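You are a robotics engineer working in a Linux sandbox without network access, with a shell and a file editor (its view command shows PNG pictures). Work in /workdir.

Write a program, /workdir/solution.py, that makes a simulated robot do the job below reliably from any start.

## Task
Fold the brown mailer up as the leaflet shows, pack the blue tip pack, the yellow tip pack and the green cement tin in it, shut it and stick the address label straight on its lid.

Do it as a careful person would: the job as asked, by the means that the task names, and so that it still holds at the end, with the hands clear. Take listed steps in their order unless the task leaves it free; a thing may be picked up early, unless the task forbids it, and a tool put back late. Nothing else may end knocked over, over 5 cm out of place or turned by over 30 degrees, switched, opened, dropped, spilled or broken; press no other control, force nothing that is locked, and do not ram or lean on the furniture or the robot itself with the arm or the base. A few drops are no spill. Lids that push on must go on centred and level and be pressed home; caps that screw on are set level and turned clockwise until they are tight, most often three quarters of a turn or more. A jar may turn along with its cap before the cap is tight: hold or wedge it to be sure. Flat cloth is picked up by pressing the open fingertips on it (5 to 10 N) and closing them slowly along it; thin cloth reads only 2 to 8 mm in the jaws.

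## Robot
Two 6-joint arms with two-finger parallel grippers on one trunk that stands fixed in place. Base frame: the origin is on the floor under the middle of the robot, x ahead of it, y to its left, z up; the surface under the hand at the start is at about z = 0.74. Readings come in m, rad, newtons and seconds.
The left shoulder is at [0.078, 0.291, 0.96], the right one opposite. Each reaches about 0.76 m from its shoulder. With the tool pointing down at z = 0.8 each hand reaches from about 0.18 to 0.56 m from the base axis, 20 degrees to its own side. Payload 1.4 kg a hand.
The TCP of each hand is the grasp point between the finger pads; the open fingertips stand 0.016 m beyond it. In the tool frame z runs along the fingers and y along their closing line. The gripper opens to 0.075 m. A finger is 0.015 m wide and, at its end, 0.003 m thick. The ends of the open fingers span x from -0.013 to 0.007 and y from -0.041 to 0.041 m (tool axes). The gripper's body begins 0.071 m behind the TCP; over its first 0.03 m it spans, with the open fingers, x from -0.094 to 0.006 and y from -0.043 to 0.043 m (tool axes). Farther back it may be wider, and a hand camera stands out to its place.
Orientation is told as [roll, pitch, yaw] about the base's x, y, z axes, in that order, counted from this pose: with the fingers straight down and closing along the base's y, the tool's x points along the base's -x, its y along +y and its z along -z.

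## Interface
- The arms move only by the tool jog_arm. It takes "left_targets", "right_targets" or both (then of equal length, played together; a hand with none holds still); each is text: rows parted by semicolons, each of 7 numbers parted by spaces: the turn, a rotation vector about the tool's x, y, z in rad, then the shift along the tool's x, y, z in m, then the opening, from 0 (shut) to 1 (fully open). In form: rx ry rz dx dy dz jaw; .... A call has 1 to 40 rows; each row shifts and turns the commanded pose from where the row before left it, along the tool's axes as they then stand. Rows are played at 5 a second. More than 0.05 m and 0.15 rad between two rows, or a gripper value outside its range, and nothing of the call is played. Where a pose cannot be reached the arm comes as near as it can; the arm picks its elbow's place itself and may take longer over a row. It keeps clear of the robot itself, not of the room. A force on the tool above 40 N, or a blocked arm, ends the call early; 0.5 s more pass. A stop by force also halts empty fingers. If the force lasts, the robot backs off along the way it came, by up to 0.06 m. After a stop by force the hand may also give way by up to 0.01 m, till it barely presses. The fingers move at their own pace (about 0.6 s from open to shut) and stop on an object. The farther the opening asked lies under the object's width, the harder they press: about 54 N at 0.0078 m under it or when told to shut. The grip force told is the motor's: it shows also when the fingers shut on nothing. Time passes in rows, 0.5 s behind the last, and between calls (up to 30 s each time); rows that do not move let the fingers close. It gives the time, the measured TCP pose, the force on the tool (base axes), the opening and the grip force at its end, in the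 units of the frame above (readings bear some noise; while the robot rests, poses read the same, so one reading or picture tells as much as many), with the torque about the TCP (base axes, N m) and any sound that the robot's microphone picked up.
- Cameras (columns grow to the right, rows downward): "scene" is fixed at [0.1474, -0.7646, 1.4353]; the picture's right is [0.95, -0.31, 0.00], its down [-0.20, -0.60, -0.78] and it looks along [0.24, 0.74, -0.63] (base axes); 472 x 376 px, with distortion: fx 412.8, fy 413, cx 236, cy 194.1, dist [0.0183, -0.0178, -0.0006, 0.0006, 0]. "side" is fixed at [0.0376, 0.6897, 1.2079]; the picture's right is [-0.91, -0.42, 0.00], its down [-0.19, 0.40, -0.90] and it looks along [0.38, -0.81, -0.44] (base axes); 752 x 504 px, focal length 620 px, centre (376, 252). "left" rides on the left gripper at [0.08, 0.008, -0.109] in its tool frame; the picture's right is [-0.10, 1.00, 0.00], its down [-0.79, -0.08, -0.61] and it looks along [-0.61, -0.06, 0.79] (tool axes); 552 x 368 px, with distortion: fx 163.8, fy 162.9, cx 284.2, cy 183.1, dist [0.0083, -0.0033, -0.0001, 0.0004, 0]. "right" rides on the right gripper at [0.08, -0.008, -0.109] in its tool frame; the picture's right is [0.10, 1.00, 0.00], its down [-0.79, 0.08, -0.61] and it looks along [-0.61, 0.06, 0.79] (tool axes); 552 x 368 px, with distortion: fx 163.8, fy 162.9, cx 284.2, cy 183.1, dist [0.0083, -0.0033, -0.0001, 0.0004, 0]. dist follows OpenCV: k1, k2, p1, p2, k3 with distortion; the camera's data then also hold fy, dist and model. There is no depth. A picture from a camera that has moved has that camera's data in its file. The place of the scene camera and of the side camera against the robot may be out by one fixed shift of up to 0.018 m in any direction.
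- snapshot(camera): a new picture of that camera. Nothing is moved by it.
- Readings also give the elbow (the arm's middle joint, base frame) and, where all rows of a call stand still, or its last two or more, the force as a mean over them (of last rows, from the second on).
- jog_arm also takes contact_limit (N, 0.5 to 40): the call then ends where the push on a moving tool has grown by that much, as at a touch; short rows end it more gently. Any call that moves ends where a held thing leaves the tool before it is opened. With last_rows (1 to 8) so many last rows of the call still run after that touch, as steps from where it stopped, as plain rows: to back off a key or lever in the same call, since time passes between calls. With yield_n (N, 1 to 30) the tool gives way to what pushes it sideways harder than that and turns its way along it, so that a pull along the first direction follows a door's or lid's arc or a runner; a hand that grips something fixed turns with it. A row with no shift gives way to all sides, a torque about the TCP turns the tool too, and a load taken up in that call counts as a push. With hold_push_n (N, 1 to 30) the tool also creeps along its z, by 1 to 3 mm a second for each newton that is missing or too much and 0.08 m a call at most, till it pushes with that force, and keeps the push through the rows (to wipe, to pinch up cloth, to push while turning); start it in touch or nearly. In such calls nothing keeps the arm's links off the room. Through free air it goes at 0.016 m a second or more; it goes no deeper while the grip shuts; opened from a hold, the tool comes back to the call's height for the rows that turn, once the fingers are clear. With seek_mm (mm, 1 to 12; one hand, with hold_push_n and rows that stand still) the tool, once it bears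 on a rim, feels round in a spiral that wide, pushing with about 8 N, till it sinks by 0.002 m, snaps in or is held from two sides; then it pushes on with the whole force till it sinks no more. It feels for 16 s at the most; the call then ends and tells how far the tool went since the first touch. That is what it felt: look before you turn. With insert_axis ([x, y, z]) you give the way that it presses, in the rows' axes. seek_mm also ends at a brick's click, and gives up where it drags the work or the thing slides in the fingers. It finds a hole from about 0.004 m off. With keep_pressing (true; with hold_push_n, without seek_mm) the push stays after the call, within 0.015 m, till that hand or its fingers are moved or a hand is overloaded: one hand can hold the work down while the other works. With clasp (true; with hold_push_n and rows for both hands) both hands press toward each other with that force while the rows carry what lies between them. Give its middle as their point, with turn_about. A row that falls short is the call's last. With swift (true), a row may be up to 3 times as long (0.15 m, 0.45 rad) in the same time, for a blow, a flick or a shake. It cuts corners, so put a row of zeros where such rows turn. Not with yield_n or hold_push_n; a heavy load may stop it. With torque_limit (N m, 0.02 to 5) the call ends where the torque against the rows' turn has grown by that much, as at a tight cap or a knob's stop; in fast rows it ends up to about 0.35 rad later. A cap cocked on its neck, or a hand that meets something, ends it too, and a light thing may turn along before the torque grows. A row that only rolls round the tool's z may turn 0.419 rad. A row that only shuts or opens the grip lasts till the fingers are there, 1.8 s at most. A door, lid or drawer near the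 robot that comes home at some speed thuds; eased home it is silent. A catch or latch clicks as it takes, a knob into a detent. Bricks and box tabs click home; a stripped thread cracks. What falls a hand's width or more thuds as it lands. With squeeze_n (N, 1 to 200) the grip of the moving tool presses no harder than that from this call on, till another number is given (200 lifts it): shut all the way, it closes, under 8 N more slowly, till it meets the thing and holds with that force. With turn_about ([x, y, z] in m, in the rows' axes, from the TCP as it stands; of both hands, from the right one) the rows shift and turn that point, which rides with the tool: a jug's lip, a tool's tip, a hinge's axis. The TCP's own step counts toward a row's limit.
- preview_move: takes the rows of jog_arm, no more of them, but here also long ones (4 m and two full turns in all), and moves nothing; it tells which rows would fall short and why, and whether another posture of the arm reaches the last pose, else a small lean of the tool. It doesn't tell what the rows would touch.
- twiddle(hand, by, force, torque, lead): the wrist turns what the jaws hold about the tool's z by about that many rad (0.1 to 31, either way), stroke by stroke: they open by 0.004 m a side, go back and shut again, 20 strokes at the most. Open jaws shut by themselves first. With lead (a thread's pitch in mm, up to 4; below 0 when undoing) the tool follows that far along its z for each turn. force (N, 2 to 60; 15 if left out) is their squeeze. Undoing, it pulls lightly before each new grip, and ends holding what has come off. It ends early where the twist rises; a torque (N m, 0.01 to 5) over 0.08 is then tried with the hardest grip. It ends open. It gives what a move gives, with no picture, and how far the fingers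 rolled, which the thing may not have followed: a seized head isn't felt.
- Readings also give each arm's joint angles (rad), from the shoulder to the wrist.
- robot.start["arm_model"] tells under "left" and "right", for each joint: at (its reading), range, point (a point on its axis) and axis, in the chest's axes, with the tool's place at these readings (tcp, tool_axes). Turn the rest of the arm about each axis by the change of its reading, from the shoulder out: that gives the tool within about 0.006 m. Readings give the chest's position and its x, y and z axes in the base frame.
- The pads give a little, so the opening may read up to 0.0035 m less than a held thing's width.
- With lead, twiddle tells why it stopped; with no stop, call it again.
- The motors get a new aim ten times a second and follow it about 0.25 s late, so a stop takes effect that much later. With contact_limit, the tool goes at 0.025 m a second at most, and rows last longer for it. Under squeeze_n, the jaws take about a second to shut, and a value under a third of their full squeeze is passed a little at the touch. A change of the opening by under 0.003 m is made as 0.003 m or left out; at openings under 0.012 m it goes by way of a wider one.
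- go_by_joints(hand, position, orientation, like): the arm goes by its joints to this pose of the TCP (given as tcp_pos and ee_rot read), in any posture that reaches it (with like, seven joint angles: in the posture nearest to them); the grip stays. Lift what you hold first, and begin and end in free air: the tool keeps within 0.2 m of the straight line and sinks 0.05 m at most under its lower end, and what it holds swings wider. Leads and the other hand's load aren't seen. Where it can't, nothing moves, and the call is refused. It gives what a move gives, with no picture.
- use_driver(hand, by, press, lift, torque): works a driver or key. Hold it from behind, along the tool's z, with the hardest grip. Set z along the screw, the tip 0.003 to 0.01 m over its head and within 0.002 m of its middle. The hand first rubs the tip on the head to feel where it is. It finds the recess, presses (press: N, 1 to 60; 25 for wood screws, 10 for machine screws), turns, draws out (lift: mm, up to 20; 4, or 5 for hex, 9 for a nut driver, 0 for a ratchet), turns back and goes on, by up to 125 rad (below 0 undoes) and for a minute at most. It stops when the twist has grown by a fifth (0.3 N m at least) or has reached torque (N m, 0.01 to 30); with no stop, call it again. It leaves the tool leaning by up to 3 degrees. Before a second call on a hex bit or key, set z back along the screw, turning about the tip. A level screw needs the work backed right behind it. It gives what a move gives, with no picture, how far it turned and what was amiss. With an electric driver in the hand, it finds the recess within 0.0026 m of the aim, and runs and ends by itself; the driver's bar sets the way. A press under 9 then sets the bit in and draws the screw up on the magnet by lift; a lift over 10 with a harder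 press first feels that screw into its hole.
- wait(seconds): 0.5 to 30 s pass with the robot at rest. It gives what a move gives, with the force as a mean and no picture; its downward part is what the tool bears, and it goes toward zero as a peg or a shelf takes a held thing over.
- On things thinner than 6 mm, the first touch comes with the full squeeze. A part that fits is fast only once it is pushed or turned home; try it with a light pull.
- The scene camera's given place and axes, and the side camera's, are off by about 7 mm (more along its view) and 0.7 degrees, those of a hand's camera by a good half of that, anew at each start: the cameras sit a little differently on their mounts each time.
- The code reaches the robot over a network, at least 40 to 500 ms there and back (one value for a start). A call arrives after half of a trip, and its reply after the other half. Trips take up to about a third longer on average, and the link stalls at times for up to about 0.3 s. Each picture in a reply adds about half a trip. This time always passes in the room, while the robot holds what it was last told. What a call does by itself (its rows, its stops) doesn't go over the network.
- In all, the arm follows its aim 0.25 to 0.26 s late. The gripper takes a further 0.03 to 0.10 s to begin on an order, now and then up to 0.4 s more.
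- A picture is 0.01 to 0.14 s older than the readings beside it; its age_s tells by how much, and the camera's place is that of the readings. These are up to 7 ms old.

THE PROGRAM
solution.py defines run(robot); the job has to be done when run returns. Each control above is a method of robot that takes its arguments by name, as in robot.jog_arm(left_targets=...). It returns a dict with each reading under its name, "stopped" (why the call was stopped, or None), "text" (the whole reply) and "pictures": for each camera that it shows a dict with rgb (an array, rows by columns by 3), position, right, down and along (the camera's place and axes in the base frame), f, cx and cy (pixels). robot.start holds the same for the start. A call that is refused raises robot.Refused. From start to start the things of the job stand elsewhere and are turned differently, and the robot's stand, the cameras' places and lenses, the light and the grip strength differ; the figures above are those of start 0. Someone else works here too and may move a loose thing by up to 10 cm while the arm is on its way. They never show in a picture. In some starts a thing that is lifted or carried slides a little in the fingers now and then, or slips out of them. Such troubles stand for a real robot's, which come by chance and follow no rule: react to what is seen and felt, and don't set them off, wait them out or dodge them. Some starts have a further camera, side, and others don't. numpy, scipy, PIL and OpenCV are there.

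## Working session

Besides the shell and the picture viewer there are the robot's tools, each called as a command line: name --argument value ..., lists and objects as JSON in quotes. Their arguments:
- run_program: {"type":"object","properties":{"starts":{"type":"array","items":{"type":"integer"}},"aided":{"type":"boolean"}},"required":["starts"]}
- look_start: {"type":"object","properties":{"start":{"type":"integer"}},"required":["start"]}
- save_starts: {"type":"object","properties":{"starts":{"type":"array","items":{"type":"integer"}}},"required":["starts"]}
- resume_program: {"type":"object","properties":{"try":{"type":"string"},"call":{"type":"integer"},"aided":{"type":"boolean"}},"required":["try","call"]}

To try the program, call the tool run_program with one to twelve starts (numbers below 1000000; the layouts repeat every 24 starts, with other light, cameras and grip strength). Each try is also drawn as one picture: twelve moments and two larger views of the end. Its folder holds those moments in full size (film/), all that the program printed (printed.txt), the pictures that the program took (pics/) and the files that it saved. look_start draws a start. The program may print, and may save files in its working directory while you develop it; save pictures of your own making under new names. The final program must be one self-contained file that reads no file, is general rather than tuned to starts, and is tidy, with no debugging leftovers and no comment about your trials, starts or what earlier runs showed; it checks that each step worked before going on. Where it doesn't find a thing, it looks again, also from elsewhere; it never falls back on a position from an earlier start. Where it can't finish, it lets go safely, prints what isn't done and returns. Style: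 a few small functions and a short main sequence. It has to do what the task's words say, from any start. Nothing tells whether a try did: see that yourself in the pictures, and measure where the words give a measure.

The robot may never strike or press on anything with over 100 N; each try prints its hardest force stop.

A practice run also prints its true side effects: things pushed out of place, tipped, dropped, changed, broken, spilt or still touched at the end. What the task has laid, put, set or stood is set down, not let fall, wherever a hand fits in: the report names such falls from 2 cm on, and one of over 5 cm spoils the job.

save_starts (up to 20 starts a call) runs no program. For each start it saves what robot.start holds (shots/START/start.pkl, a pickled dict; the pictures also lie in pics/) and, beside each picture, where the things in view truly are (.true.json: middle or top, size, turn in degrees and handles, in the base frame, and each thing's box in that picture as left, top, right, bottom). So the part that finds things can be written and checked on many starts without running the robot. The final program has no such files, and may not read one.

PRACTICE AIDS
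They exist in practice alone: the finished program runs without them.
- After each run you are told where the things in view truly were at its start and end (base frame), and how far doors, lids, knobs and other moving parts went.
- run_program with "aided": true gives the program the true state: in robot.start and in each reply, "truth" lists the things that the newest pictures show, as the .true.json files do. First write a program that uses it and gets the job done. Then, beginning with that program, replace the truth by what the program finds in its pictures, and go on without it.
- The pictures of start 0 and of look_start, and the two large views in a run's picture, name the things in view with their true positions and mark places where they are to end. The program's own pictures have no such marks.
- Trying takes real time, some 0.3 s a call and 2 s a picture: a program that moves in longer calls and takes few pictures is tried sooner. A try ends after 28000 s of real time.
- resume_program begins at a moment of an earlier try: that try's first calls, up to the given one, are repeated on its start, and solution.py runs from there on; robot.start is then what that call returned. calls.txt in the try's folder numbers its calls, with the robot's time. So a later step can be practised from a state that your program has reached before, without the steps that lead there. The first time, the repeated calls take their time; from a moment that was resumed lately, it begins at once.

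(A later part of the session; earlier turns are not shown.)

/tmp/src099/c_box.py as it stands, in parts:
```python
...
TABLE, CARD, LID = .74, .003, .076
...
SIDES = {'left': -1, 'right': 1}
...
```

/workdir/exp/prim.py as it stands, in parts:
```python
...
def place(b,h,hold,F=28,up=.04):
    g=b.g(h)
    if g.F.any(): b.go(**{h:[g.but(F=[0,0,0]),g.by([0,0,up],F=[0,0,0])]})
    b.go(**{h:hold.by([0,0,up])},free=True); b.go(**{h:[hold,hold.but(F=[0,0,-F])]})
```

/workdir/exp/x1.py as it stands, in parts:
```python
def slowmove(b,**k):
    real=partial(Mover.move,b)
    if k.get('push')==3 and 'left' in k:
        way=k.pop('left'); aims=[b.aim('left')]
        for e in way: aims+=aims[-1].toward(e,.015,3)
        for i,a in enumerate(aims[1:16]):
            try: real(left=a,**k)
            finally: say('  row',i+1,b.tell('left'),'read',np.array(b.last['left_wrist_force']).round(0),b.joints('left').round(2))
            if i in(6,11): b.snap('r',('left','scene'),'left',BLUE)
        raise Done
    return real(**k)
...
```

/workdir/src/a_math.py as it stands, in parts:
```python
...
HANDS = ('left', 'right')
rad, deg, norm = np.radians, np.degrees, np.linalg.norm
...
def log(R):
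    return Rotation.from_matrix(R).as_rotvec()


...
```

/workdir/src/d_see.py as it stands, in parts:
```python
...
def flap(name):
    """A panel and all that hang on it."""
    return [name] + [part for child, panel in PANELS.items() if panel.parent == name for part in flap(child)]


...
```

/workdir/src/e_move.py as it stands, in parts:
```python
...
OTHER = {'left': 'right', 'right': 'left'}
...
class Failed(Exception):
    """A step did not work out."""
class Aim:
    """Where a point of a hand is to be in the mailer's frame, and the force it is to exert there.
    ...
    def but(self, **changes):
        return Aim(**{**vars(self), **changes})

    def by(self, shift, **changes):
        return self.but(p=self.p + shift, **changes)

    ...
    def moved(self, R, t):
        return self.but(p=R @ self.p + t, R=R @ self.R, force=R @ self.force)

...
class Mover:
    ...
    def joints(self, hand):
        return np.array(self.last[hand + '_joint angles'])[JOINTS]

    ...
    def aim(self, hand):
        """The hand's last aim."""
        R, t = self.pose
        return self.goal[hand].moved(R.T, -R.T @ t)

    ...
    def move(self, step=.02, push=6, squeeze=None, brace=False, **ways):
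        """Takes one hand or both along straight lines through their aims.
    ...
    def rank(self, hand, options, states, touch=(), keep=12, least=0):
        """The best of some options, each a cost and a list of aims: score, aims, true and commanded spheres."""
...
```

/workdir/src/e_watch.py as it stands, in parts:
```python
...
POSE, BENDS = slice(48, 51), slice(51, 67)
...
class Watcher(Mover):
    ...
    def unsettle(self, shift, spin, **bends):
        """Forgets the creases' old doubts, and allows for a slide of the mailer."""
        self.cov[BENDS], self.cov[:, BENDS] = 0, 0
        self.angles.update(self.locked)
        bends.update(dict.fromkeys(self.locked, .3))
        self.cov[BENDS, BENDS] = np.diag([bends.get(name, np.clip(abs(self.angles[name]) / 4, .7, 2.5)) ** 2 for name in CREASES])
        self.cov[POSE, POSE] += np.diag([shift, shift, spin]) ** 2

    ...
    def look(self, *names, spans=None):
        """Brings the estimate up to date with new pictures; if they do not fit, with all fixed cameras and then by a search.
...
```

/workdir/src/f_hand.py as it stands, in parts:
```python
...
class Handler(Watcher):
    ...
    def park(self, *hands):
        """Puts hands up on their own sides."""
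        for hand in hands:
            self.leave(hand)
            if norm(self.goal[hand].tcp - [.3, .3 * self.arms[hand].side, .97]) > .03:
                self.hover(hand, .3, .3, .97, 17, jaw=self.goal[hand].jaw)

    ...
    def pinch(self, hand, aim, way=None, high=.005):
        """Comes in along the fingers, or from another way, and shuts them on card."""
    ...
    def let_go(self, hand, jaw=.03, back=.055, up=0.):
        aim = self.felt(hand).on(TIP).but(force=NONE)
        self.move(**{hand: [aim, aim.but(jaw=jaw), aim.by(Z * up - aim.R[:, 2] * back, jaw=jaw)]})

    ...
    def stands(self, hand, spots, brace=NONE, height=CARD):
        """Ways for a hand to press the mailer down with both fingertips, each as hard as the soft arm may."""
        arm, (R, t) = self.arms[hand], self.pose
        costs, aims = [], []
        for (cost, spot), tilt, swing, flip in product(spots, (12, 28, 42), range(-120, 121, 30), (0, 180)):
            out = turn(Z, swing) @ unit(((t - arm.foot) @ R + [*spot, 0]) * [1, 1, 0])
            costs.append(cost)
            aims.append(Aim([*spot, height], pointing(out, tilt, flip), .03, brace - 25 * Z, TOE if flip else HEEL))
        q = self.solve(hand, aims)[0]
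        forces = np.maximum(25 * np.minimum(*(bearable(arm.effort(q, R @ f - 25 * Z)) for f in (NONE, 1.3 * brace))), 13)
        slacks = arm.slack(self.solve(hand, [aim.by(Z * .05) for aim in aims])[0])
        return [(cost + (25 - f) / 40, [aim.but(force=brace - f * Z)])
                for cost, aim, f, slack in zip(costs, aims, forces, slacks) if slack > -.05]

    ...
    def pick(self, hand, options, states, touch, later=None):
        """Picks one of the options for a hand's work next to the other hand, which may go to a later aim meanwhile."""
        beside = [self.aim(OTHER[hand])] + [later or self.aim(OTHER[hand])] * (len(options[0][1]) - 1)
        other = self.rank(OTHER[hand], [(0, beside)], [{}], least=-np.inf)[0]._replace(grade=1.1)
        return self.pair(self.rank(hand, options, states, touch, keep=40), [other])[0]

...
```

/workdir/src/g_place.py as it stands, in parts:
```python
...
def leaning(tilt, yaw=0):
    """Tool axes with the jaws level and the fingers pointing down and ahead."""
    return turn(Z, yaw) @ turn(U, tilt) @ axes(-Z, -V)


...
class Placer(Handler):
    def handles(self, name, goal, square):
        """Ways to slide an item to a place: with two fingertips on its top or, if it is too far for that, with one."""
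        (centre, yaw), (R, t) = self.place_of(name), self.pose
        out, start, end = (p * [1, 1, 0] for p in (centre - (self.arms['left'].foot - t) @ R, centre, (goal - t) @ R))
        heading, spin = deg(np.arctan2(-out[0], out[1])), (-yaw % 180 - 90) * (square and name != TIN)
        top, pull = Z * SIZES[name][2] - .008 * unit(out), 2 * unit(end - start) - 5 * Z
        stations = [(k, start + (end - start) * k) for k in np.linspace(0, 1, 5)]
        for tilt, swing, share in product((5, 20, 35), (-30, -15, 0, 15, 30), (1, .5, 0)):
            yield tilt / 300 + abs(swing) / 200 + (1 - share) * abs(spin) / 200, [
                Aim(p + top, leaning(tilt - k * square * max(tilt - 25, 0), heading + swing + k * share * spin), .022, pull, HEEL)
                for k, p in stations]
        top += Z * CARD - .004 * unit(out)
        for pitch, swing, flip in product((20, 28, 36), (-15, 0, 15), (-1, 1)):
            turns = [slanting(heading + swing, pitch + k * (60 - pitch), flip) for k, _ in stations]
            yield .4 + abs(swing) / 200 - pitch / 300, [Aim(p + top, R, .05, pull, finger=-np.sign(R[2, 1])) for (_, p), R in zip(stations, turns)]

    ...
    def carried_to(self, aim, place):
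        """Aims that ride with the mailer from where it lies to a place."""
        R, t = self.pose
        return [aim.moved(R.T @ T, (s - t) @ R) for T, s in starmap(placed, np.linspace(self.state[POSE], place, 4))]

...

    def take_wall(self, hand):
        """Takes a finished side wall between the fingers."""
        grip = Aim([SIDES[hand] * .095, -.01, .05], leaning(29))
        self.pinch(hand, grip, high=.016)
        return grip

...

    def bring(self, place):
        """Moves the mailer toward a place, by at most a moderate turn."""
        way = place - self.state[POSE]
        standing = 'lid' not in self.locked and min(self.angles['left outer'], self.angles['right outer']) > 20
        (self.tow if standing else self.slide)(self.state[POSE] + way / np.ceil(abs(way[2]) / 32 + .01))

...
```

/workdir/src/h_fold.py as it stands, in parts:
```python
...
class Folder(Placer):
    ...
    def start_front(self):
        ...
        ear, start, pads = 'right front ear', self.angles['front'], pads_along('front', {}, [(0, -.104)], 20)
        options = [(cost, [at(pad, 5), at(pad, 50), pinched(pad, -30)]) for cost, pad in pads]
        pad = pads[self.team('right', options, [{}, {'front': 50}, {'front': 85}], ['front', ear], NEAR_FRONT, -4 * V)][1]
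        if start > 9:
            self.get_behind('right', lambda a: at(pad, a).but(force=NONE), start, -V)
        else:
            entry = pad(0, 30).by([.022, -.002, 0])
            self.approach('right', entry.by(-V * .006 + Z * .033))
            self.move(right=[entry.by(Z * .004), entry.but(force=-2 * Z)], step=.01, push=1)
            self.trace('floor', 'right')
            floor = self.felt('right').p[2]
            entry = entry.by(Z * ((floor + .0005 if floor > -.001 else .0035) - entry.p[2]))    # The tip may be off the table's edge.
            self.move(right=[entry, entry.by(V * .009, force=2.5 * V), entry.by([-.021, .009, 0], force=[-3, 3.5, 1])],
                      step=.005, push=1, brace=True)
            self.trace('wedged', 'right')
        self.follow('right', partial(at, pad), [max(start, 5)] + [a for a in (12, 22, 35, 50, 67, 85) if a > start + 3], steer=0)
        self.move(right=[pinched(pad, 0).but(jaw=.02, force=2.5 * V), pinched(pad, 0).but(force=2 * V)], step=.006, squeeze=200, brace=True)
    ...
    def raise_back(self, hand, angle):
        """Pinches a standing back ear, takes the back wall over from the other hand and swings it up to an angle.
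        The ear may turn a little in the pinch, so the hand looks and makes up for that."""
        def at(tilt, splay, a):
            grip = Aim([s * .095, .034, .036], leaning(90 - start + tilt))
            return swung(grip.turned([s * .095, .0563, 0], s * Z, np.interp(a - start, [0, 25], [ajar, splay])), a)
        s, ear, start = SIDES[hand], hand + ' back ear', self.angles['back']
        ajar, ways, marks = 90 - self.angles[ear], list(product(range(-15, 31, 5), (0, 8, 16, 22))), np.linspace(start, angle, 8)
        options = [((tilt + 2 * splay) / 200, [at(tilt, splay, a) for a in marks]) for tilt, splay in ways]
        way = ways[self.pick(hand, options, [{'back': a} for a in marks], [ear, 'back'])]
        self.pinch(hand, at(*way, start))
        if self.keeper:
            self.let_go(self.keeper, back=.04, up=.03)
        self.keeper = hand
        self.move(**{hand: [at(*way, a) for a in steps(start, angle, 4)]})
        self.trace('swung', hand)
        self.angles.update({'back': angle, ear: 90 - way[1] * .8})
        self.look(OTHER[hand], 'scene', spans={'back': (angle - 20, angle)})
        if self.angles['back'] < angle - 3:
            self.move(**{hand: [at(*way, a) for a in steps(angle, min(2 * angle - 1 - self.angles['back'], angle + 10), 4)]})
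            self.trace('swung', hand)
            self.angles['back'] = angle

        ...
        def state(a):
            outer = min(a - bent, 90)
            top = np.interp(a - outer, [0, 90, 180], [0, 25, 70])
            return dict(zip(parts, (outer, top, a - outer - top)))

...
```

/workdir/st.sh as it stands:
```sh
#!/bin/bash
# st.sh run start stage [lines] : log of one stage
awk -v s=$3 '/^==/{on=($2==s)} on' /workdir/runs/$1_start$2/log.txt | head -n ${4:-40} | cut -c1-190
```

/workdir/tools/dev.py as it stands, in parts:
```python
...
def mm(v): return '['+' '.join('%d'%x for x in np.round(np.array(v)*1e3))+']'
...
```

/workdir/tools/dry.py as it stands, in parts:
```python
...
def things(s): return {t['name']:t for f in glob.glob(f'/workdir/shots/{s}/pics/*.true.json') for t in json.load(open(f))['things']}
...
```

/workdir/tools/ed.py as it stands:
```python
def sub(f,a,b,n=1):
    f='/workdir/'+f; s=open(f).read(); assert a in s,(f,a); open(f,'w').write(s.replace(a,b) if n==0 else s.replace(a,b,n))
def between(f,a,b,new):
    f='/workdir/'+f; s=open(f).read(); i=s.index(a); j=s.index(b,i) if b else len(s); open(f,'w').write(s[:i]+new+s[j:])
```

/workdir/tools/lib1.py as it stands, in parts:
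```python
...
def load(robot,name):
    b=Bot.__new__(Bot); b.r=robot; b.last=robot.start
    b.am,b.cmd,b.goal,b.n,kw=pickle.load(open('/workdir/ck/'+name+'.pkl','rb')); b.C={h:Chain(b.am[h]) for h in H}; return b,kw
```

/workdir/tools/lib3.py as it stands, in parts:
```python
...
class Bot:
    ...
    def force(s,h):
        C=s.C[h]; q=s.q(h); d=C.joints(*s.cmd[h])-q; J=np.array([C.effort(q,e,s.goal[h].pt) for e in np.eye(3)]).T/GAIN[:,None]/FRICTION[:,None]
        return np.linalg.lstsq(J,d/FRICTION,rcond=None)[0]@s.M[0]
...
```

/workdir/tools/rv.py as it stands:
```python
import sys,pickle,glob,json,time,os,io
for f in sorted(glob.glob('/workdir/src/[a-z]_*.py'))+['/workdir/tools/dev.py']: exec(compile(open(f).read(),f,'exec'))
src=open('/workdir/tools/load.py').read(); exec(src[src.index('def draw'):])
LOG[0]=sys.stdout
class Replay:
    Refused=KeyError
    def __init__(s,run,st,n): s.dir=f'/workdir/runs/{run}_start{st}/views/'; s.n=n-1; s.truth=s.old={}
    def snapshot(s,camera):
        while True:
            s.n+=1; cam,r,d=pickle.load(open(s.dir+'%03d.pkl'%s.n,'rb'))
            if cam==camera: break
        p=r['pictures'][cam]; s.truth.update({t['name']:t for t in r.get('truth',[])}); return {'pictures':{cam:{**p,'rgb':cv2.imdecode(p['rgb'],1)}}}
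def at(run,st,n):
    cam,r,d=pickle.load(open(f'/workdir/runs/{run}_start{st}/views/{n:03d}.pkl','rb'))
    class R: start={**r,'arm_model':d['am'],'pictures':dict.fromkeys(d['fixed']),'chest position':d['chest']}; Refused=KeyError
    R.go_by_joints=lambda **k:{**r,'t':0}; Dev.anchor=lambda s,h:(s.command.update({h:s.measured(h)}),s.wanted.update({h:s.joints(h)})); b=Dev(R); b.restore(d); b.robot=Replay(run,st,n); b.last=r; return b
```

```bash
cd /workdir && for d in runs/138_start* runs/139_start*; do awk -v n=$(basename $d) '/^== /{s=$2} s==12 && /^  (pair|swung|both)/{ if($1=="pair") printf "%s ", "p"$2; else if($1=="swung") {for(i=1;i<=NF;i++) if($i ~ /^(BA|rbe)/) printf "%s ",$i; printf "%s ", $(18)} else printf "both %s %s %s |",$7,$8,$9 } END{print n}' $d/log.txt; done | cut -c1-200
```

```text
p14 BA44 rbe92 -90 p17 BA87 rbe81 -90 p1 both d[0 3 2] |p0 138_start100
p14 BA44 rbe91 -91 p17 BA88 rbe81 -91 p1 both d[3 2 1] |p0 138_start101
p14 BA44 rbe92 -88 p17 BA87 rbe82 -87 p1 both d[2 2 1] |p0 138_start90
p13 BA45 rbe91 -91 p16 BA88 rbe90 -91 p1 both d[3 1 1] |p0 138_start91
p14 BA44 rbe92 -87 p16 BA87 rbe90 -87 p1 both d[0 3 2] |p0 138_start92
p13 BA45 rbe92 -86 p17 BA88 rbe82 -86 p1 both d[1 3 3] |p0 138_start93
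p14 BA44 rbe90 -91 p17 BA88 rbe82 -90 p1 both d[1 2 1] |p0 138_start94
p18 BA44 rbe90 -90 p17 BA88 rbe82 -90 p0 both d[0 0 1] |p0 138_start95
p14 BA35 rbe91 -89 BA44 rbe91 -91 p17 BA87 rbe82 -91 p1 both d[-1 3 3] |p0 138_start96
p14 BA44 rbe91 -90 p17 BA87 rbe82 -90 p1 both d[4 4 1] |p0 138_start97
p14 BA44 rbe90 -90 p17 BA87 rbe81 -92 p1 both d[0 3 1] |p0 138_start98
p18 BA44 -89 p17 BA88 rbe81 -90 p1 both d[1 3 2] |p0 138_start99
p18 BA44 rbe90 -91 p17 BA88 rbe82 -91 p1 both d[-1 3 1] |p0 139_start102
p18 BA44 rbe90 -89 p17 BA88 rbe81 -90 p1 both d[2 2 3] |p0 139_start103
p18 BA45 rbe90 -90 p17 BA87 rbe82 -90 p1 both d[-2 3 1] |p0 139_start104
p18 BA44 rbe91 -90 p17 BA88 rbe81 -90 p1 both d[1 4 -1] |p0 139_start105
p14 BA44 rbe90 -91 p17 BA88 rbe82 -91 p1 both d[1 3 1] |p0 139_start106
p14 BA44 rbe90 -90 p17 BA87 rbe82 -90 p1 both d[1 2 1] |p0 139_start107
p18 BA44 rbe90 -90 p17 BA87 rbe81 -90 p1 both d[1 2 1] |p0 139_start108
p10 BA44 rbe90 -89 p17 BA87 rbe82 -89 p1 both d[2 3 0] |p0 139_start109
p14 BA44 rbe92 -88 p17 BA87 rbe83 -88 p0 both d[3 3 3] |p0 139_start110
p14 BA44 rbe92 -89 p17 BA88 rbe82 -89 p1 both d[3 2 1] |p0 139_start111
p4 BA44 rbe92 -90 p17 BA88 rbe80 -91 BA91 rbe80 -93 p0 p1 both d[3 -19 6] |p1 both d[3 -19 6] |p1 both d[4 -18 7] |139_start112
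p14 BA45 rbe90 -89 p17 BA88 rbe82 -90 p1 both d[2 5 2] |p0 139_start113
```

```bash
cd /workdir && ./st.sh 139 109 8 45 | cut -c1-170; ./st.sh 139 108 4 16 | cut -c1-170;  ./st.sh 138 97 4 16 | cut -c1-170
```

```text
== 8 stand_back_ear right call 205 t 319.6
  pair 2 174 0.58 [27 193 33 89] 0.87 [21 206 11 64] [41]
  look 208 l q0.93 n117 [392 -23] -84.9 err[0 -2] -0.0 
  look 211 r q0.98 n107 [392 -21] -84.7 err[0 0] 0.3 
  floor 212 r [151 84 0] d[-1 -3 0] F[0 0 -3] w45.0 
  seated 213 r [146 85 0] d[-1 -2 0] F[-7 1 -11] w45.5 
  pried 214 r [102 87 36] d[-28 0 -4] F[-2 0 -3] w45.0 
  look 218 lrs q0.95 n353 [393 -22] -84.9 err[1 -1] 0.1 rbe39(41)
  pair 4 455 0.95 [32 168 26 94] 0.37 [19 352 27 17] [36]
  look 221 l q0.91 n152 [394 -21] -84.5 err[3 1] 0.4 
  NOTE 222 stopped in row 9 (left hand): the arm was blocked (hand on something outside); the commanded pose is now the measured one
  anchor 223 left [1 2 1] 0.8
  anchor 224 right [0 0 0] 1.5
  FAILED 224 a move was cut short: stopped in row 9 (left hand): the arm was blocked (hand on something outside); the commanded pose is now the measured one
  look 232 lrsS q0.97 n1184 [392 -22] -85.0 err[0 1] -0.0 
  look 236 lrsS q0.97 n1185 [392 -22] -84.9 err[0 1] -0.0 
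  found btp 0.47 [480 270] 6 err [1 0] -0.0
  found ytp 0.52 [679 188] 101 err [1 1] 0.6
  found gct 0.53 [596 244] 0 err [1 1] -21.1
  pair 4 458 0.96 [32 167 27 94] 0.38 [19 351 27 17] [36]
  astray 246 l [-62 188 48] d[-2 -2 0] F[0 -1 1] w29.9 
  anchor 247 left [0 1 0] 0.8
  look 249 l q0.90 n160 [393 -23] -84.9 err[1 0] 0.0 
  NOTE 250 stopped in row 9 (left hand): the arm was blocked (hand on something outside); the commanded pose is now the measured one
  anchor 251 left [2 2 -1] 0.8
  anchor 252 right [0 0 0] 1.6
  FAILED 252 a move was cut short: stopped in row 9 (left hand): the arm was blocked (hand on something outside); the commanded pose is now the measured one
  look 258 lrsS q0.97 n1153 [392 -23] -85.1 err[0 0] -0.2 
  look 262 lrsS q0.97 n1155 [392 -23] -85.1 err[0 0] -0.2 lfe79(82) rfe85(81)
  found btp 0.46 [480 270] 6 err [1 0] 0.2
  found ytp 0.52 [679 189] 100 err [1 1] 0.4
  found gct 0.51 [595 245] 0 err [0 1] -21.1
  pair 4 457 0.96 [32 167 27 93] 0.38 [19 351 27 18] [36]
  look 273 l q0.93 n161 [392 -24] -85.2 err[0 -2] -0.3 
  look 276 r q0.91 n120 [392 -22] -84.9 err[1 1] -0.0 
  NOTE 286 stopped in row 2 (left hand): the arm was blocked (hand on something outside); the commanded pose is now the measured one
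  anchor 287 left [0 1 0] 0.8
  anchor 288 right [0 0 0] 1.5
  follow 176 r [46 86 33] d[0 0 0] F[0 0 0] w29.9 
  FAILED 288 a move was cut short: stopped in row 2 (left hand): the arm was blocked (hand on something outside); the commanded pose is now the measured one
  look 296 lrsS q0.97 n1212 [388 -17] -85.6 err[1 1] 0.4 rbe92(93)
  look 300 lrsS q0.97 n1215 [388 -17] -85.6 err[1 1] 0.4 
  found btp 0.47 [480 270] 7 err [1 0] 0.5
  found ytp 0.53 [679 188] 101 err [1 1] 0.7
  found gct 0.54 [595 244] 0 err [1 1] -21.1
== 4 stand_front call 66 t 92.0
  pair 0 52 0.86 [26 56 57 109] 1.00 [25 154 143 86] [56]
  look 69 l q0.89 n133 [402 -86] -83.7 err[0 -1] 0.3 
  look 72 r q0.97 n151 [402 -85] -83.7 err[0 0] 0.3 
  floor 73 r [154 -83 0] d[1 0 0] F[0 0 -3] w45.3 
  seated 74 r [147 -80 -1] d[-1 3 -1] F[-6 0 -9] w45.9 
  pried 75 r [135 -81 34] d[-1 2 -1] F[-6 0 -2] w45.9 
  look 79 lrs q0.95 n444 [402 -87] -83.8 err[0 -2] 0.2 rfe16(16)
  pair 7 37 0.20 [20 20 41 189] 0.28 [19 129 26 162] [51]
  look 82 l q0.99 n171 [404 -85] -83.6 err[2 0] 0.4 
  look 85 r q0.97 n126 [404 -86] -83.7 err[2 0] 0.3 
  NOTE 86 stopped in row 5 (right hand): the force on the tool passed its limit at 40 N (the readings are from after the stop); the commanded pose is now the measured one
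  anchor 87 left [0 0 -1] 0.8
  anchor 88 right [0 0 0] 1.7
  FAILED 88 a move was cut short: stopped in row 5 (right hand): the force on the tool passed its limit at 40 N (the readings are from after the stop); the commanded pose
  astray 91 l [-393 -57 229] d[2 4 -1] F[0 0 0] w40.6 
== 4 stand_front call 91 t 144.5
  pair 0 56 0.81 [26 32 57 141] 0.97 [25 152 145 84] [58]
  look 94 l q0.96 n138 [391 -76] -90.9 err[0 -1] -0.8 
  look 97 r q0.98 n131 [391 -73] -90.5 err[0 1] -0.4 
  floor 98 r [154 -85 0] d[2 -2 0] F[0 0 -2] w44.6 
  seated 99 r [147 -83 0] d[-1 0 0] F[-6 0 -10] w45.0 
  pried 100 r [134 -83 36] d[-1 0 1] F[-6 0 -4] w45.0 
  look 104 lrs q0.99 n414 [391 -75] -90.7 err[0 0] -0.6 rfe17(17)
  pair 7 114 0.31 [20 2 41 186] 0.38 [19 127 25 109] [26]
  look 107 l q0.99 n148 [391 -75] -90.8 err[0 -1] -0.7 
  look 110 r q0.97 n124 [391 -74] -90.5 err[0 1] -0.4 
  floor 111 r [127 -133 2] d[1 -2 2] F[0 4 -8] w29.5 
  NOTE 112 stopped in row 10 (left hand): the force on the tool passed its limit at 40 N (the readings are from after the stop); the commanded pose is now the measured on
  anchor 113 left [1 1 0] 0.9
  anchor 114 right [0 0 0] 1.9
  FAILED 114 a move was cut short: stopped in row 10 (left hand): the force on the tool passed its limit at 40 N (the readings are from after the stop); the commanded pos
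```

```bash
cd /workdir && sed -n 1,138p src/b_arm.py
```

```text
# ---------------------------------------------------------------- the arms

JOINTS = [0, 1, 3, 4, 5, 6]
GAIN = np.array([80, 80, 80, 10, 10, 10.])
LAG = np.array([.148, .148, .148, .162, .162, .162])
FRICTION = np.array([2.5, 4.5, 4, 3, 2.5, 4]) * 1e-3
SAG = rad([.05, .05, .02, .29, .6, 0])
SHOULDER, UPPER, FORE, CRANK, DROP = .02, .264, .2523, .2404, .074
WRIST = np.array([-.044, 0, -.1663])
TIP = np.array([0, 0, .016])
OPEN = .075


def balls_along(a, b, r, n):
    return [(*p, r) for p in np.linspace(a, b, n)]


def hand_balls():
    """Spheres that fill the shut hand, in tool axes, and the way each one goes as the jaws open."""
    finger = [(-.003, .0015, .013, .003), (.003, .0015, .013, .003), (.002, .002, .005, .004), (-.008, .002, .005, .004)]
    finger += balls_along((.001, .003, -.005), (-.018, .003, -.005), .005, 3)
    finger += balls_along((-.001, .005, -.018), (-.029, .005, -.018), .007, 3)
    finger += balls_along((-.005, .009, -.036), (-.048, .009, -.038), .011, 4)
    finger += balls_along((-.009, .015, -.058), (-.08, .015, -.058), .015, 4)
    body = [b for y in (-.03, 0, .03) for b in balls_along((-.012, y, -.078), (-.076, y, -.078), .018, 3)]
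    body += balls_along((-.044, 0, -.105), (-.044, 0, -.166), .031, 3)
    body += balls_along((0, 0, -.125), (.055, 0, -.125), .01, 4) + [(.085, 0, -.117, .02)]
    balls = np.vstack([finger, np.array(finger) * [1, -1, 1, 1], body])
    return balls, np.repeat([.5, -.5, 0], [len(finger), len(finger), len(body)])


HAND, SPREAD = hand_balls()
LINKS = [.032, .032, .032, .028, .028, .05, .068, .066, .056, .049, .046, .042, .045, .045, .045, .045]


class Arm:
    """Closed-form kinematics. error holds six joint offsets, then the mount's shift and turn."""

    def __init__(self, model, chest, error):
        self.side = np.sign(model['point'][0][1])
        self.foot = np.array([*model['point'][0][:2], model['point'][1][2]]) + chest
        self.low, self.high = np.array(model['range'])[JOINTS].T
        self.error, self.load = error, np.zeros((0, 4))

    def chain(self, q):
        """TCP, tool axes, joint points and joint axes of the nominal arm."""
        q = np.moveaxis(np.asarray(q), -1, 0)[..., None]
        out = U * np.cos(q[0]) - V * self.side * np.sin(q[0])
        across = np.cross(Z, out)
        way = lambda angle: out * np.sin(angle) + Z * np.cos(angle)
        pitch = q[1] + q[2] + q[3]
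        shoulder = self.foot + SHOULDER * out
        elbow = shoulder + UPPER * way(q[1])
        knuckle = elbow + FORE * way(q[1] + q[2] - CRANK)
        wrist = knuckle + DROP * way(pitch)
        swing = way(pitch - np.pi / 2)
        z = way(pitch) * np.sin(q[4]) - across * self.side * np.cos(q[4])
        x = -swing * np.cos(q[5]) + np.cross(z, swing) * self.side * np.sin(q[5])
        R = np.stack([x, np.cross(z, x), z], -1)
        points = np.stack([self.foot + 0 * out, shoulder, elbow, knuckle, wrist, wrist], -2)
        spins = np.stack([0 * out - Z * self.side, across, across, across, swing * self.side, -z * self.side], -2)
        return wrist - R @ WRIST, R, points, spins

    def joints(self, tcp, R):
        """Nominal joint angles for a pose; out of reach, the elbow's angle is below its range."""
        wrist = tcp + R @ WRIST - self.foot
        out = unit(wrist * [1, 1, 0])
        z = R[..., 2]
        pitch = np.arctan2(-dot(z, out), -z[..., 2]) + np.pi
        r = dot(wrist, out) - SHOULDER - DROP * np.sin(pitch)
        h = wrist[..., 2] - DROP * np.cos(pitch)
        c = (r * r + h * h - UPPER ** 2 - FORE ** 2) / (2 * UPPER * FORE)
        bend = np.arccos(np.clip(c, -1, 1))
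        q1 = np.arctan2(r, h) - np.arctan2(FORE * np.sin(bend), UPPER + FORE * np.cos(bend))
        swing = -out * np.cos(pitch)[..., None] + Z * np.sin(pitch)[..., None]
        return np.stack([-self.side * np.arctan2(out[..., 1], out[..., 0]), q1,
                         bend + CRANK - np.maximum(c - 1, 0), pitch - q1 - bend - CRANK,
                         np.arccos(np.clip(-self.side * dot(z, np.cross(Z, out)), -1, 1)),
                         np.arctan2(self.side * dot(R[..., 0], np.cross(z, swing)), -dot(R[..., 0], swing))], -1)

    def slack(self, q):
        """How far the joints are from their ends and from a stretched elbow."""
        return np.minimum(np.minimum(q - self.low, self.high - q).min(-1), q[..., 2] - CRANK - .33)

    def effort(self, q, force, point=TIP):
        """Joint torques that put a force on the work at a point of the tool."""
        tcp, R, points, spins = self.chain(q)
        return dot(np.cross(spins, (tcp + apply(R, point))[..., None, :] - points), np.asarray(force)[..., None, :])

    def sag(self, q, effort=0):
        """How far the links stand from their readings, by offsets and under load."""
        tcp, R, points, spins = self.chain(q)
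        middles = np.stack([points[..., 1:3, :].mean(-2), points[..., 2:4, :].mean(-2), points[..., 4, :],
                            tcp + R @ [-.03, 0, -.09]], -2)
        borne = np.array([[12, 10, 8, 8], [12, 10, 8, 8], [0, 10, 8, 8], [0, 0, 8, 8], [0, 0, 0, 8], [0, 0, 0, 8]])
        load = dot(np.cross(borne @ middles - borne.sum(1)[:, None] * points, -Z), spins) - effort
        return self.error[:6] + SAG * load + np.tanh(load / .1) * [0, 0, 0, .0024, 0, 0]

    def true(self, q, effort=0):
        """The chain as it truly stands at these readings."""
        tcp, R, points, spins = self.chain(q + self.sag(q, effort))
        B = exp(self.error[9:12])
        place = lambda p: (p - self.foot) @ B.T + self.foot + self.error[6:9]
        return place(tcp), B @ R, place(points), spins @ B.T

    def readings(self, tcp, R, force=np.zeros(3), point=TIP):
        """Readings at which the tool truly has this pose, and the torques for the force."""
        B = exp(self.error[9:12])
        q = self.joints((tcp - self.foot - self.error[6:9]) @ B + self.foot, B.T @ R)
        effort = self.effort(q, force, point)
        return q - self.sag(q, effort), effort

    def balls(self, q, jaw):
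        """Spheres that fill hand and arm: centres and radii."""
        tcp, R, points, spins = self.true(q)
        hand = HAND[:, :3] + SPREAD[:, None] * V * np.asarray(jaw)[..., None, None]
        shoulder, elbow, knuckle, wrist = (points[..., k, :] for k in (1, 2, 3, 4))
        swing, down = spins[..., 4, :] * self.side, unit(wrist - knuckle)
        crook = elbow + np.cross(unit(knuckle - elbow), .045 * spins[..., 2, :]) - .018 * self.side * spins[..., 2, :]
        arm = [wrist - .072 * swing, wrist - .035 * swing, wrist + .035 * swing, wrist + .07 * swing + .022 * down,
               wrist + .07 * swing - .015 * down, knuckle + .015 * down]
        arm += [crook + (knuckle - crook) * k for k in np.linspace(.12, .84, 6)]
        arm += [shoulder + (elbow - shoulder) * k for k in np.linspace(.25, 1, 4)]
        hand, load = (tcp[..., None, :] + p @ np.swapaxes(R, -1, -2) for p in (hand, self.load[:, :3]))
        return np.concatenate([hand, np.stack(arm, -2), load], -2), np.r_[HAND[:, 3], LINKS, self.load[:, 3]]


def bearable(effort):
    """The share of these joint torques that can be asked for before an arm counts as blocked."""
    return 1 / np.maximum(abs(effort / GAIN / LAG).max(-1), 1)


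def gap_between(a, b):
    """Least distance between two sets of spheres."""
    d = dot(a[0], a[0])[..., :, None] + dot(b[0], b[0])[..., None, :] - 2 * a[0] @ np.swapaxes(b[0], -1, -2)
    return (np.sqrt(np.maximum(d, 0)) - a[1][:, None] - b[1]).min((-1, -2))
```

```bash
cd /workdir && cat > /tmp/t.py <<'E'
exec(open('/workdir/tools/rv.py').read())
import glob,re
def lag(run,st,n):
    cam,r,d=pickle.load(open(f'/workdir/runs/{run}_start{st}/views/{n:03d}.pkl','rb'))
    if cam is None: return
    b=at(run,st,n)
    for h in HANDS:
        g=Aim(**d['goal'][h])
        if g.force[2]<-12:
            c=b.arms[h].joints(*d['command'][h][:2]); print(st,n,h,(c-b.joints(h)).round(3),'plan',(c-d['wanted'][h]).round(3),'F',g.force.round(1),'read',np.round(r[h+'_wrist_force'],1),'%.1f'%norm(r[h+'_wrist_force']))
lag('139','109',276); lag('139','109',211);lag('139','108',85); lag('138','97',110)
for st in (102,103,104,105,106,107,110,111):
    L=open(f'/workdir/runs/139_start{st}/log.txt').read(); L=L[L.index('== 8'):L.index('== 9')]
    n=int(re.findall(r'look (\d+) r ',L)[-1]); lag('139',str(st),n)
E
python3 /tmp/t.py
```

```text
109 276 left [0.   0.15 0.07 0.11 0.16 0.  ] plan [0.   0.15 0.08 0.11 0.16 0.  ] F [  0.    0.  -21.6] read [ 2.3 -1.8 20.8] 21.0
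109 211 left [0.   0.11 0.06 0.1  0.17 0.  ] plan [0.   0.12 0.07 0.1  0.16 0.  ] F [  0.   0. -21.] read [ 0.2 -0.1 21.2] 21.2
108 85 left [-0.    0.13  0.08 -0.16  0.16 -0.  ] plan [-0.    0.14  0.06 -0.15  0.15 -0.  ] F [  0.    0.  -24.8] read [-2.1  1.  26.3] 26.4
97 110 left [ 0.    0.13  0.07 -0.16  0.16 -0.  ] plan [ 0.    0.14  0.06 -0.15  0.15 -0.  ] F [  0.   0. -25.] read [ 0.7 -0.1 26. ] 26.0
102 200 left [0.   0.09 0.04 0.16 0.   0.01] plan [0.   0.08 0.05 0.17 0.   0.  ] F [  0.   0. -13.] read [ 0.3 -0.5 13.2] 13.2
103 198 left [0.   0.13 0.11 0.12 0.06 0.  ] plan [ 0.    0.14  0.09  0.16  0.06 -0.  ] F [  0.   0. -25.] read [-1.1 -0.4 24.8] 24.8
104 226 left [ 0.    0.07  0.05  0.17 -0.    0.01] plan [0.   0.07 0.05 0.17 0.   0.  ] F [  0.    0.  -13.1] read [-0.3  0.7 14.6] 14.6
105 208 left [-0.    0.08  0.07  0.15  0.01  0.  ] plan [0.   0.09 0.05 0.17 0.   0.  ] F [  0.   0. -13.] read [-1.7  1.  12.6] 12.8
106 211 left [-0.    0.12  0.07  0.15  0.05 -0.  ] plan [ 0.    0.12  0.07  0.14  0.05 -0.  ] F [  0.    0.  -23.1] read [-1.1  0.4 23.9] 23.9
107 199 left [0.   0.08 0.05 0.17 0.01 0.  ] plan [0.   0.07 0.05 0.17 0.   0.  ] F [  0.   0. -13.] read [-0.7  1.4 14.4] 14.5
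110 223 left [-0.    0.12  0.06  0.15  0.05  0.  ] plan [ 0.    0.12  0.07  0.15  0.06 -0.01] F [  0.   0. -25.] read [ 0.  -0.2 24.7] 24.7
111 208 left [-0.    0.06  0.05  0.15  0.   -0.01] plan [ 0.    0.06  0.04  0.16  0.   -0.  ] F [  0.   0. -13.] read [ 1.4  0.4 10.6] 10.7
```

```bash
cd /workdir && cat > /tmp/e.py <<'E'
from ed import *
sub('src/g_place.py','for k in np.linspace(0, 1, 5)]','for k in np.linspace(0, 1, int(norm(end - start) / .02) + 3)]')
between('src/g_place.py','    def take_wall(self, hand):','    def bring(self, place):','''    def holds(self, hand):
        """Grips on a finished side wall or, before there is one, on an ear that stands on the flat back wall; each with its cost."""
        if not self.locked:
            return [(tilt / 250, Aim([SIDES[hand] * .095, .092, .028], leaning(tilt), force=-1.5 * Z)) for tilt in range(10, 31, 5)]
        return [(abs(tilt - 29) / 100 + 5 * abs(v + .01), Aim([SIDES[hand] * .095, v, .05], leaning(tilt)))
                for v, tilt in product((-.01, -.03), (29, 22, 15)) if hand + ' outer' in self.locked]

    def tow(self, place):
        """Draws the mailer to a place with one hand, if it can with the one that is ahead."""
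        ways = []
        for hand in filter(self.holds, HANDS):
            options = [(cost + .3 * ((self.state[POSE][1] > place[1]) != (hand == 'left')), [grip.by(-grip.R[:, 2] * .055, jaw=.03), grip])
                       for cost, grip in self.holds(hand)]
            with suppress(Failed):
                best = self.rank(hand, options, [{}], [*flap(hand + ' outer'), hand + ' front ear', hand + ' back ear'], keep=1)[0]
                ways.append((best.cost - best.grade, hand, options[best.index][1][1]))
        if not ways:
            raise Failed('neither hand can get at the mailer')
        _, hand, grip = min(ways)
        self.park(OTHER[hand])
        self.pinch(hand, grip, high=.016)
        self.move(**{hand: self.carried_to(grip, place)}, step=.01)
        self.state[POSE] = place
        self.let_go(hand, back=.08)
        self.unsettle(.006, 2)
        self.look(hand, 'scene')

''')
E
cat tools/ed.py; grep -n 'take_wall\|take_ear' src/*.py; cat src/j_shut.py
```

```text
def sub(f,a,b,n=1):
    f='/workdir/'+f; s=open(f).read(); assert a in s,(f,a); open(f,'w').write(s.replace(a,b) if n==0 else s.replace(a,b,n))
def between(f,a,b,new):
    f='/workdir/'+f; s=open(f).read(); i=s.index(a); j=s.index(b,i) if b else len(s); open(f,'w').write(s[:i]+new+s[j:])
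src/g_place.py:92:    def take_wall(self, hand):
src/g_place.py:98:    def take_ear(self, hand):
src/g_place.py:109:        self.move(**{hand: self.carried_to((self.take_wall if self.locked else self.take_ear)(hand), place)}, step=.01)
src/h_fold.py:350:                self.take_wall('left')


# ---------------------------------------------------------------- shutting

TUCKED = 125    # Bent any farther, the tuck flap no longer springs against the front wall hard enough to keep the lid down.


class Shutter(Packer):
    def hold_tuck(self, hand):
        """Pinches the tuck flap from the side and presses the mailer down by it. Gives the aims that turn the flap, and how far."""
        def at(slant, a):
            aim = pinch_on('tuck', (s * .057, .272), -s * U, -s, s * slant, {**self.angles, 'tuck': a})
            return aim.on(TIP - .018 * aim.R.T @ crease('tuck', self.angles, a)[2]).but(force=V * a / 60 - 8 * Z)
        s, start = SIDES[hand], self.angles['tuck']
        beside, ways = s * .05 * U, list(product(range(20, 71, 10), (84, 76, 68) if hand == 'right' else [start]))
        options = [(abs(slant - 45) / 300 - end / 25, [at(slant, start).by(beside)] + [at(slant, a) for a in np.linspace(start, end, 4)])
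                   for slant, end in ways]
        slant, end = ways[self.pick(hand, options, [{'tuck': a} for a in (start, *np.linspace(start, ways[0][1], 4))], ['tuck'])]
        self.pinch(hand, at(slant, start), way=beside)
        self.move(**{hand: at(slant, start)})
        return [at(slant, a) for a in steps(start, end, 8)], end

    def bend_wing(self, hand, angle=165):
        """Sweeps a wing forward and over, so that it stays square to the lid."""
        def at(pad, a):
            return pad(a, np.interp(a, [0, 60], [60, 38]), .015)
        name = hand + ' wing'
        start, (out, up) = self.angles[name], crease(name, self.angles, 0)[2:]
        pads, marks = pads_along(name, self.angles, [(0, SIDES[hand] * -.008)]), np.linspace(start, angle, 6)
        at = partial(at, pads[self.pick(hand, [(cost, [at(pad, a) for a in marks]) for cost, pad in pads],
                                        [{name: a} for a in marks], [name, 'lid'])][1])
        behind = at(start).by(-crease(name, self.angles)[3] * .008)
        self.approach(hand, behind.by(out * .045))
        self.move(**{hand: [behind, at(start)]}, step=.012)
        self.follow(hand, at, steps(start, angle, 22), 12)
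        self.trace('over', hand)
        self.move(**{hand: [at(a) for a in steps(angle, 85, 10)] + [at(85).by(out * .008 + up * .04)]})
        self.check(name, 86, 70)

    def bend_right_wing(self):
        self.home = MIDWAY
        self.settle(.01)
        self.park('right')
        self.look('left', 'scene', spans={'lid': (-5, 20)})
        self.hold_tuck('left')
        self.bend_wing('right')
        self.let_go('left')

    def turn_tuck(self):
        """The right hand holds the tuck flap while the left wing is bent, then turns it forward and keeps it so."""
        way, angle = self.hold_tuck('right')
        if self.angles['left wing'] < 70:
            self.bend_wing('left')
        self.move(right=way)
        self.trace('turned', 'right')
        self.angles['lid'] += 3
        self.check('tuck', angle - 3, 56, lid=(-5, 25))

    def corner(self, lid, tuck):
        """Where the near fingertip bears on the tuck flap, the lid's front corner, and where the far tip bears on the lid."""
        crest, _, way, inside = crease('tuck', {**self.angles, 'lid': lid}, tuck)
        along, under = crease('lid', self.angles, lid)[2:]
        return crest + way * .035 - inside * CARD / 2, crest - under * CARD / 2, crest - along * .027 - under * CARD / 2

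    def forked(self, u, swing, lid, tuck, play=.008):
        """The near fingertip on the tuck flap, and the far finger behind the lid."""
        near, *behind = self.corner(lid, tuck)
        R = turn(U, max(lid, 22)) @ turn(V, swing) @ axes(-Z, U * np.sign(u))
        far = np.sign(R[1, 1])
        span = ((behind - near) @ R[:, 1] * far).max() + play
        return Aim(near + u * U, R, span, -Z * np.interp(tuck, [50, 100], [0, 5]), finger=-far)

    def shut_lid(self):
        """Shuts the lid, or presses it home if its flap is already tucked in, and sees that it stays so."""
        self.settle()
        self.park('right')
        if self.angles['lid'] < 60:
            self.tuck_in()
        else:
            self.press_home()
        self.leave('left')
        self.locked.pop('lid', None)
        self.angles.update(lid=90, tuck=89)
        self.look('left', *self.fixed, spans={'lid': (30, 75)})
        if self.angles['lid'] < 76:
            raise Failed('the lid has not stayed shut')
        self.locked.update(dict.fromkeys(flap('lid'), 90))
        self.angles.update(self.locked)

    def press_home(self):
        stands = self.stands('left', [(0, (-.045, -.02))], height=LID)
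        self.touch_down('left', stands[self.pick('left', stands, [{'lid': 90}], ['lid'])][1][0].but(force=-15 * Z), push=3)

    def tuck_in(self):
        """Folds the tuck flap in between two fingers, and swings the lid down until the flap is behind the front wall."""
        if self.angles['tuck'] < 56:
            self.turn_tuck()
        lid, tuck = self.angles['lid'], self.angles['tuck']
        leant, held = max(lid, 4), max(lid, 22)
        marks = [(lid, tuck), (leant, 90), (leant, 112), (held, TUCKED, 0), (68, TUCKED, 0)]
        ways = list(product((-.02, -.04, -.055), (0, -12, -24, -36)))
        options = [(abs(swing) / 200, [self.forked(u, swing, *m) for m in marks]) for u, swing in ways]
        aside = self.aim('right').by(U * .15 * self.goal['right'].force.any())
        way = ways[self.pick('left', options, [{'lid': m[0], 'tuck': m[1]} for m in marks], ['lid', 'tuck'], aside)]
        at = partial(self.forked, *way)
        self.approach('left', at(lid, tuck, .014).by(turn(U, lid) @ [0, .004, .03]))
        self.move(left=[at(lid, tuck, .014).by(Z * .006, force=NONE), at(lid, tuck, .012).but(force=-2 * Z)], step=.008)
        self.trace('landed', 'left')
        if self.goal['right'].force.any():
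            self.let_go('right', .014, .08)
            self.park('right')
        self.follow('left', partial(at, leant), steps(tuck, 112, 22))
        self.move(left=[at(max(lid, 12), 118, .004), at(held, TUCKED, 0)], step=.01, squeeze=200)
        self.angles.update(lid=held, tuck=TUCKED)
        self.trace('sandwich', 'left')
        hinge, grip = crease('lid', self.angles)[0], self.felt('left')
        self.move(left=[grip.turned(hinge, U, a - held).but(force=-Z * np.interp(a, [26, 45], [6, 3])) for a in steps(held, 68, 6)], step=.01)
        self.trace('swung', 'left')
        self.press_lid(way[0], turn(U, -22) @ at(0, 0).R)

    def press_lid(self, u, upright):
        """Lets the tuck flap spring against the front wall, and pushes the lid home with the far finger."""
        def at(lid, tilt, jaw, force=4):
            return Aim(self.corner(lid, 0)[2] + u * U, turn(U, tilt) @ upright, jaw, -force * Z, finger=np.sign(upright[1, 1]))

        def easing(tuck):
            near, _, far = self.corner(68, tuck)
            return at(68, deg(np.arctan2((far - near)[2], (far - near)[1])), norm(far - near) if tuck > 120 else .036)
        self.move(left=[easing(a) for a in (TUCKED, 110)] + [at(68, 14, .038)], step=.01)
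        self.trace('upright', 'left')
        self.move(left=at(68, 14, .07))
        self.trace('opened', 'left')
        self.move(left=[at(a, 14, .07, 5) for a in steps(68, 90, 4)], step=.004)
        self.move(left=[at(90, 14, .07, 15)] * 2, push=3)
        self.trace('closed', 'left')
```

```bash
cd /workdir && cat >> /tmp/e.py <<'E'
sub('src/g_place.py',"hand + ' back ear'], keep=1)[0]","hand + ' back ear'], 1, -.06)[0]")
sub('src/h_fold.py',"self.take_wall('left')","self.pinch('left', self.holds('left')[0][1], high=.016)")
sub('src/h_fold.py',"""            self.let_go(self.keeper, back=.04, up=.03)
""","""            self.let_go(self.keeper, back=.04, up=.03)
            clear = [(2 * d, [self.aim(self.keeper).by(-V * d)]) for d in (.002, .015, .03, .045)]
            self.move(**{self.keeper: clear[self.pick(self.keeper, clear, [{'back': angle + 4}], [])][1]})
""")
sub('src/b_arm.py',"LAG = np.array([.148, .148, .148,","LAG = np.array([.142, .142, .142,")
sub('src/f_hand.py',"forces = np.maximum(25 * np.minimum(","forces = np.maximum((25 - 1.5 * self.attempt) * np.minimum(")
sub('src/h_fold.py',"self.move(right=[entry.by(Z * .004), entry.but(force=-2 * Z)], step=.01, push=1)","self.move(right=[entry.by(Z * h) for h in (.008, .004, .001)] + [entry.but(force=-2 * Z)], step=.01, push=1)")
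E
PYTHONPATH=tools python3 /tmp/e.py && ls runs/139_start102/views | awk '$0>"434" && $0<"453"' | tr '\n' ' ' && cat > /tmp/t.py <<'E'
exec(open('/workdir/tools/rv.py').read())
b=at('139','102',436); b.attempt=0
b.things[TIN]=b.things[TIN].moved(.705,.113,0)
goal=np.array([.372,.228,TABLE])
opts=list(b.handles(TIN,goal,True))
t=time.time(); R=b.rank('left',opts,[{}],[TIN,'leaflet'],least=-.06,keep=12); print(time.time()-t)
for o in R: print(o.index,'%.2f %.2f'%(o.grade,o.cost),mm(o.margins))
E
python3 /tmp/t.py
```

```text
434.pkl 435.pkl 436.pkl 437.pkl 438.pkl 441.pkl 442.pkl 445.pkl 446.pkl 447.pkl 448.pkl 449.pkl 450.pkl 451.pkl 452.pkl 0.10835409164428711
51 -1.39 0.38 [284 21 77 -14 322]
56 -1.41 0.38 [357 21 90 -15 278]
48 -1.55 0.33 [444 4 103 -16 308]
52 -1.52 0.38 [533 21 87 -16 340]
60 -1.71 0.28 [444 26 103 -18 305]
57 -1.71 0.36 [284 25 77 -18 319]
54 -1.85 0.31 [444 21 103 -19 306]
45 -1.83 0.41 [284 4 77 -19 326]
58 -1.96 0.36 [506 26 87 -20 335]
46 -1.93 0.41 [533 5 87 -20 344]
50 -2.02 0.41 [364 5 90 -20 276]
62 -2.10 0.36 [347 25 90 -21 281]
```

```bash
cd /workdir && cat dry.sh; cat tools/dry.py | head -70
```

```text
#!/bin/bash
export OMP_NUM_THREADS=1 OPENBLAS_NUM_THREADS=1; cd /workdir; timeout 575 python3 tools/dry.py "$1" ${2:-0} 2>&1 | awk '!s[$0]++' | cut -c1-600 | head -40
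import sys,pickle,glob,json,time,os,io
for f in sorted(glob.glob('/workdir/src/[a-z]_*.py'))+['/workdir/tools/dev.py']: exec(compile(open(f).read(),f,'exec'))
def things(s): return {t['name']:t for f in glob.glob(f'/workdir/shots/{s}/pics/*.true.json') for t in json.load(open(f))['things']}
class Fake:
    Refused=KeyError
    def __init__(s,start): s.start=pickle.load(open(f'/workdir/shots/{start}/start.pkl','rb')); s.start.update(text='',stopped=None)
    def __getattr__(s,n): return lambda **k:s.start
class Dry(Dev):
    dry=True; roomy=False
    def joints(s,h): return s.wanted[h] if h in s.wanted else Dev.joints(s,h)
    def look(s,*a,**k): s.angles.update(s.locked); return 0
    def view(s,*a): pass
    def astray(s,h): return False
    def anchor(s,h): s.command[h],s.wanted[h]=s.measured(h),s.joints(h)
    def grasped(s,*a,**k): pass
    def inside(s,n): s.watch('left', np.array([0, -.005, .02]), Z); return True
    def sight(s,*a): pass
    def label_slip(s): s.watch('left',hanging(s.aim('right'),[0,0,0,14])[1].mean(0),unit(V*.64+Z*.77)); return NONE
    def carries(s,h): return h in s.loads
    def latch(s,h,home): s.move(**{h:home.but(force=-36*Z,jaw=.035)}); s.move(**{h:home.but(force=-15*Z,jaw=0)})
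    def locate(s,n):
        t=s.T[n]; s.things.setdefault(n,Block(np.array(t['centre']),t['yaw'],SIZES[n]))
    def shift(s,n,goal,square=False):
        say('  shift',short(n),mm(s.things[n].centre[:2]),mm(goal[:2])); Dev.shift(s,n,goal,square)
        if square: s.things[n]=s.things[n]._replace(yaw=0)
    def calibrate(s):
        m=s.T['brown mailer']; s.state[POSE]=*m['centre'][:2],m['yaw']
        for h in HANDS:
            s.park(OTHER[h])
            for p in SURVEY: s.hover(h,*p)
        s.park('right')
    def back_off(s):
        if s.stage!=20: raise Done
        s.park(*HANDS)
    def label_taken(s,v): pass
    def check_label(s): s.watch('left',np.array([LABEL_AT,0,LID]),Z)
def dry(start,stop=0,setup=None):
    LOG[0]=io.StringIO(); Dry.stop=stop; b=Dry(Fake(start)); b.T=things(start)
    if setup: setup(b)
    try: fold_up(b); b.pack_all(); shut(b); label(b); say('DONE')
    except Done: pass
    except Failed as e: say('FAILED',e)
    return LOG[0].getvalue()
def brief(start):
    import contextlib,traceback
    t=time.time()
    with contextlib.redirect_stdout(io.StringIO()):
        try: L=dry(start,int(sys.argv[2])).split('\n')
        except Exception: return traceback.format_exc()[-250:]
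    out=[]; st=0; last={}
    for l in L:
        if l.startswith('=='): st=l.split()[1]
        if l.startswith('  pair'):
            v=[float(x) for x in re.findall(r'-?[\d.]+',l)][2:]
            if min(v[0],v[5])<.06 or min(v[1],v[6])<5 or min(v[2],v[7])<3 or min(v[3],v[8])<-13 or min(v[4],v[9])<3 or v[10]<15: out.append('@'+st+' '+' '.join('%s%g'%(k,x) for k,x,lim in zip('qtscoQTSCOg',v,(.06,5,3,-13,3)*2+(15,)) if x<lim))
        elif l.startswith('  plan'): last[st]=l.split()[1:]
        elif l.startswith(('  travel','  FAIL','FAIL','DONE','  shift')): out.append('@'+st+l)
    return '%d (%.0fs) '%(start,time.time()-t)+' '.join(v[-1].replace('0.','.') for v in last.values())+' '+re.sub(' +',' ',' '.join(out))
if __name__=='__main__':
    from multiprocessing import Pool
    with Pool(2) as p:
        for l in p.imap(brief,eval(sys.argv[1])): print(l,flush=True)
```

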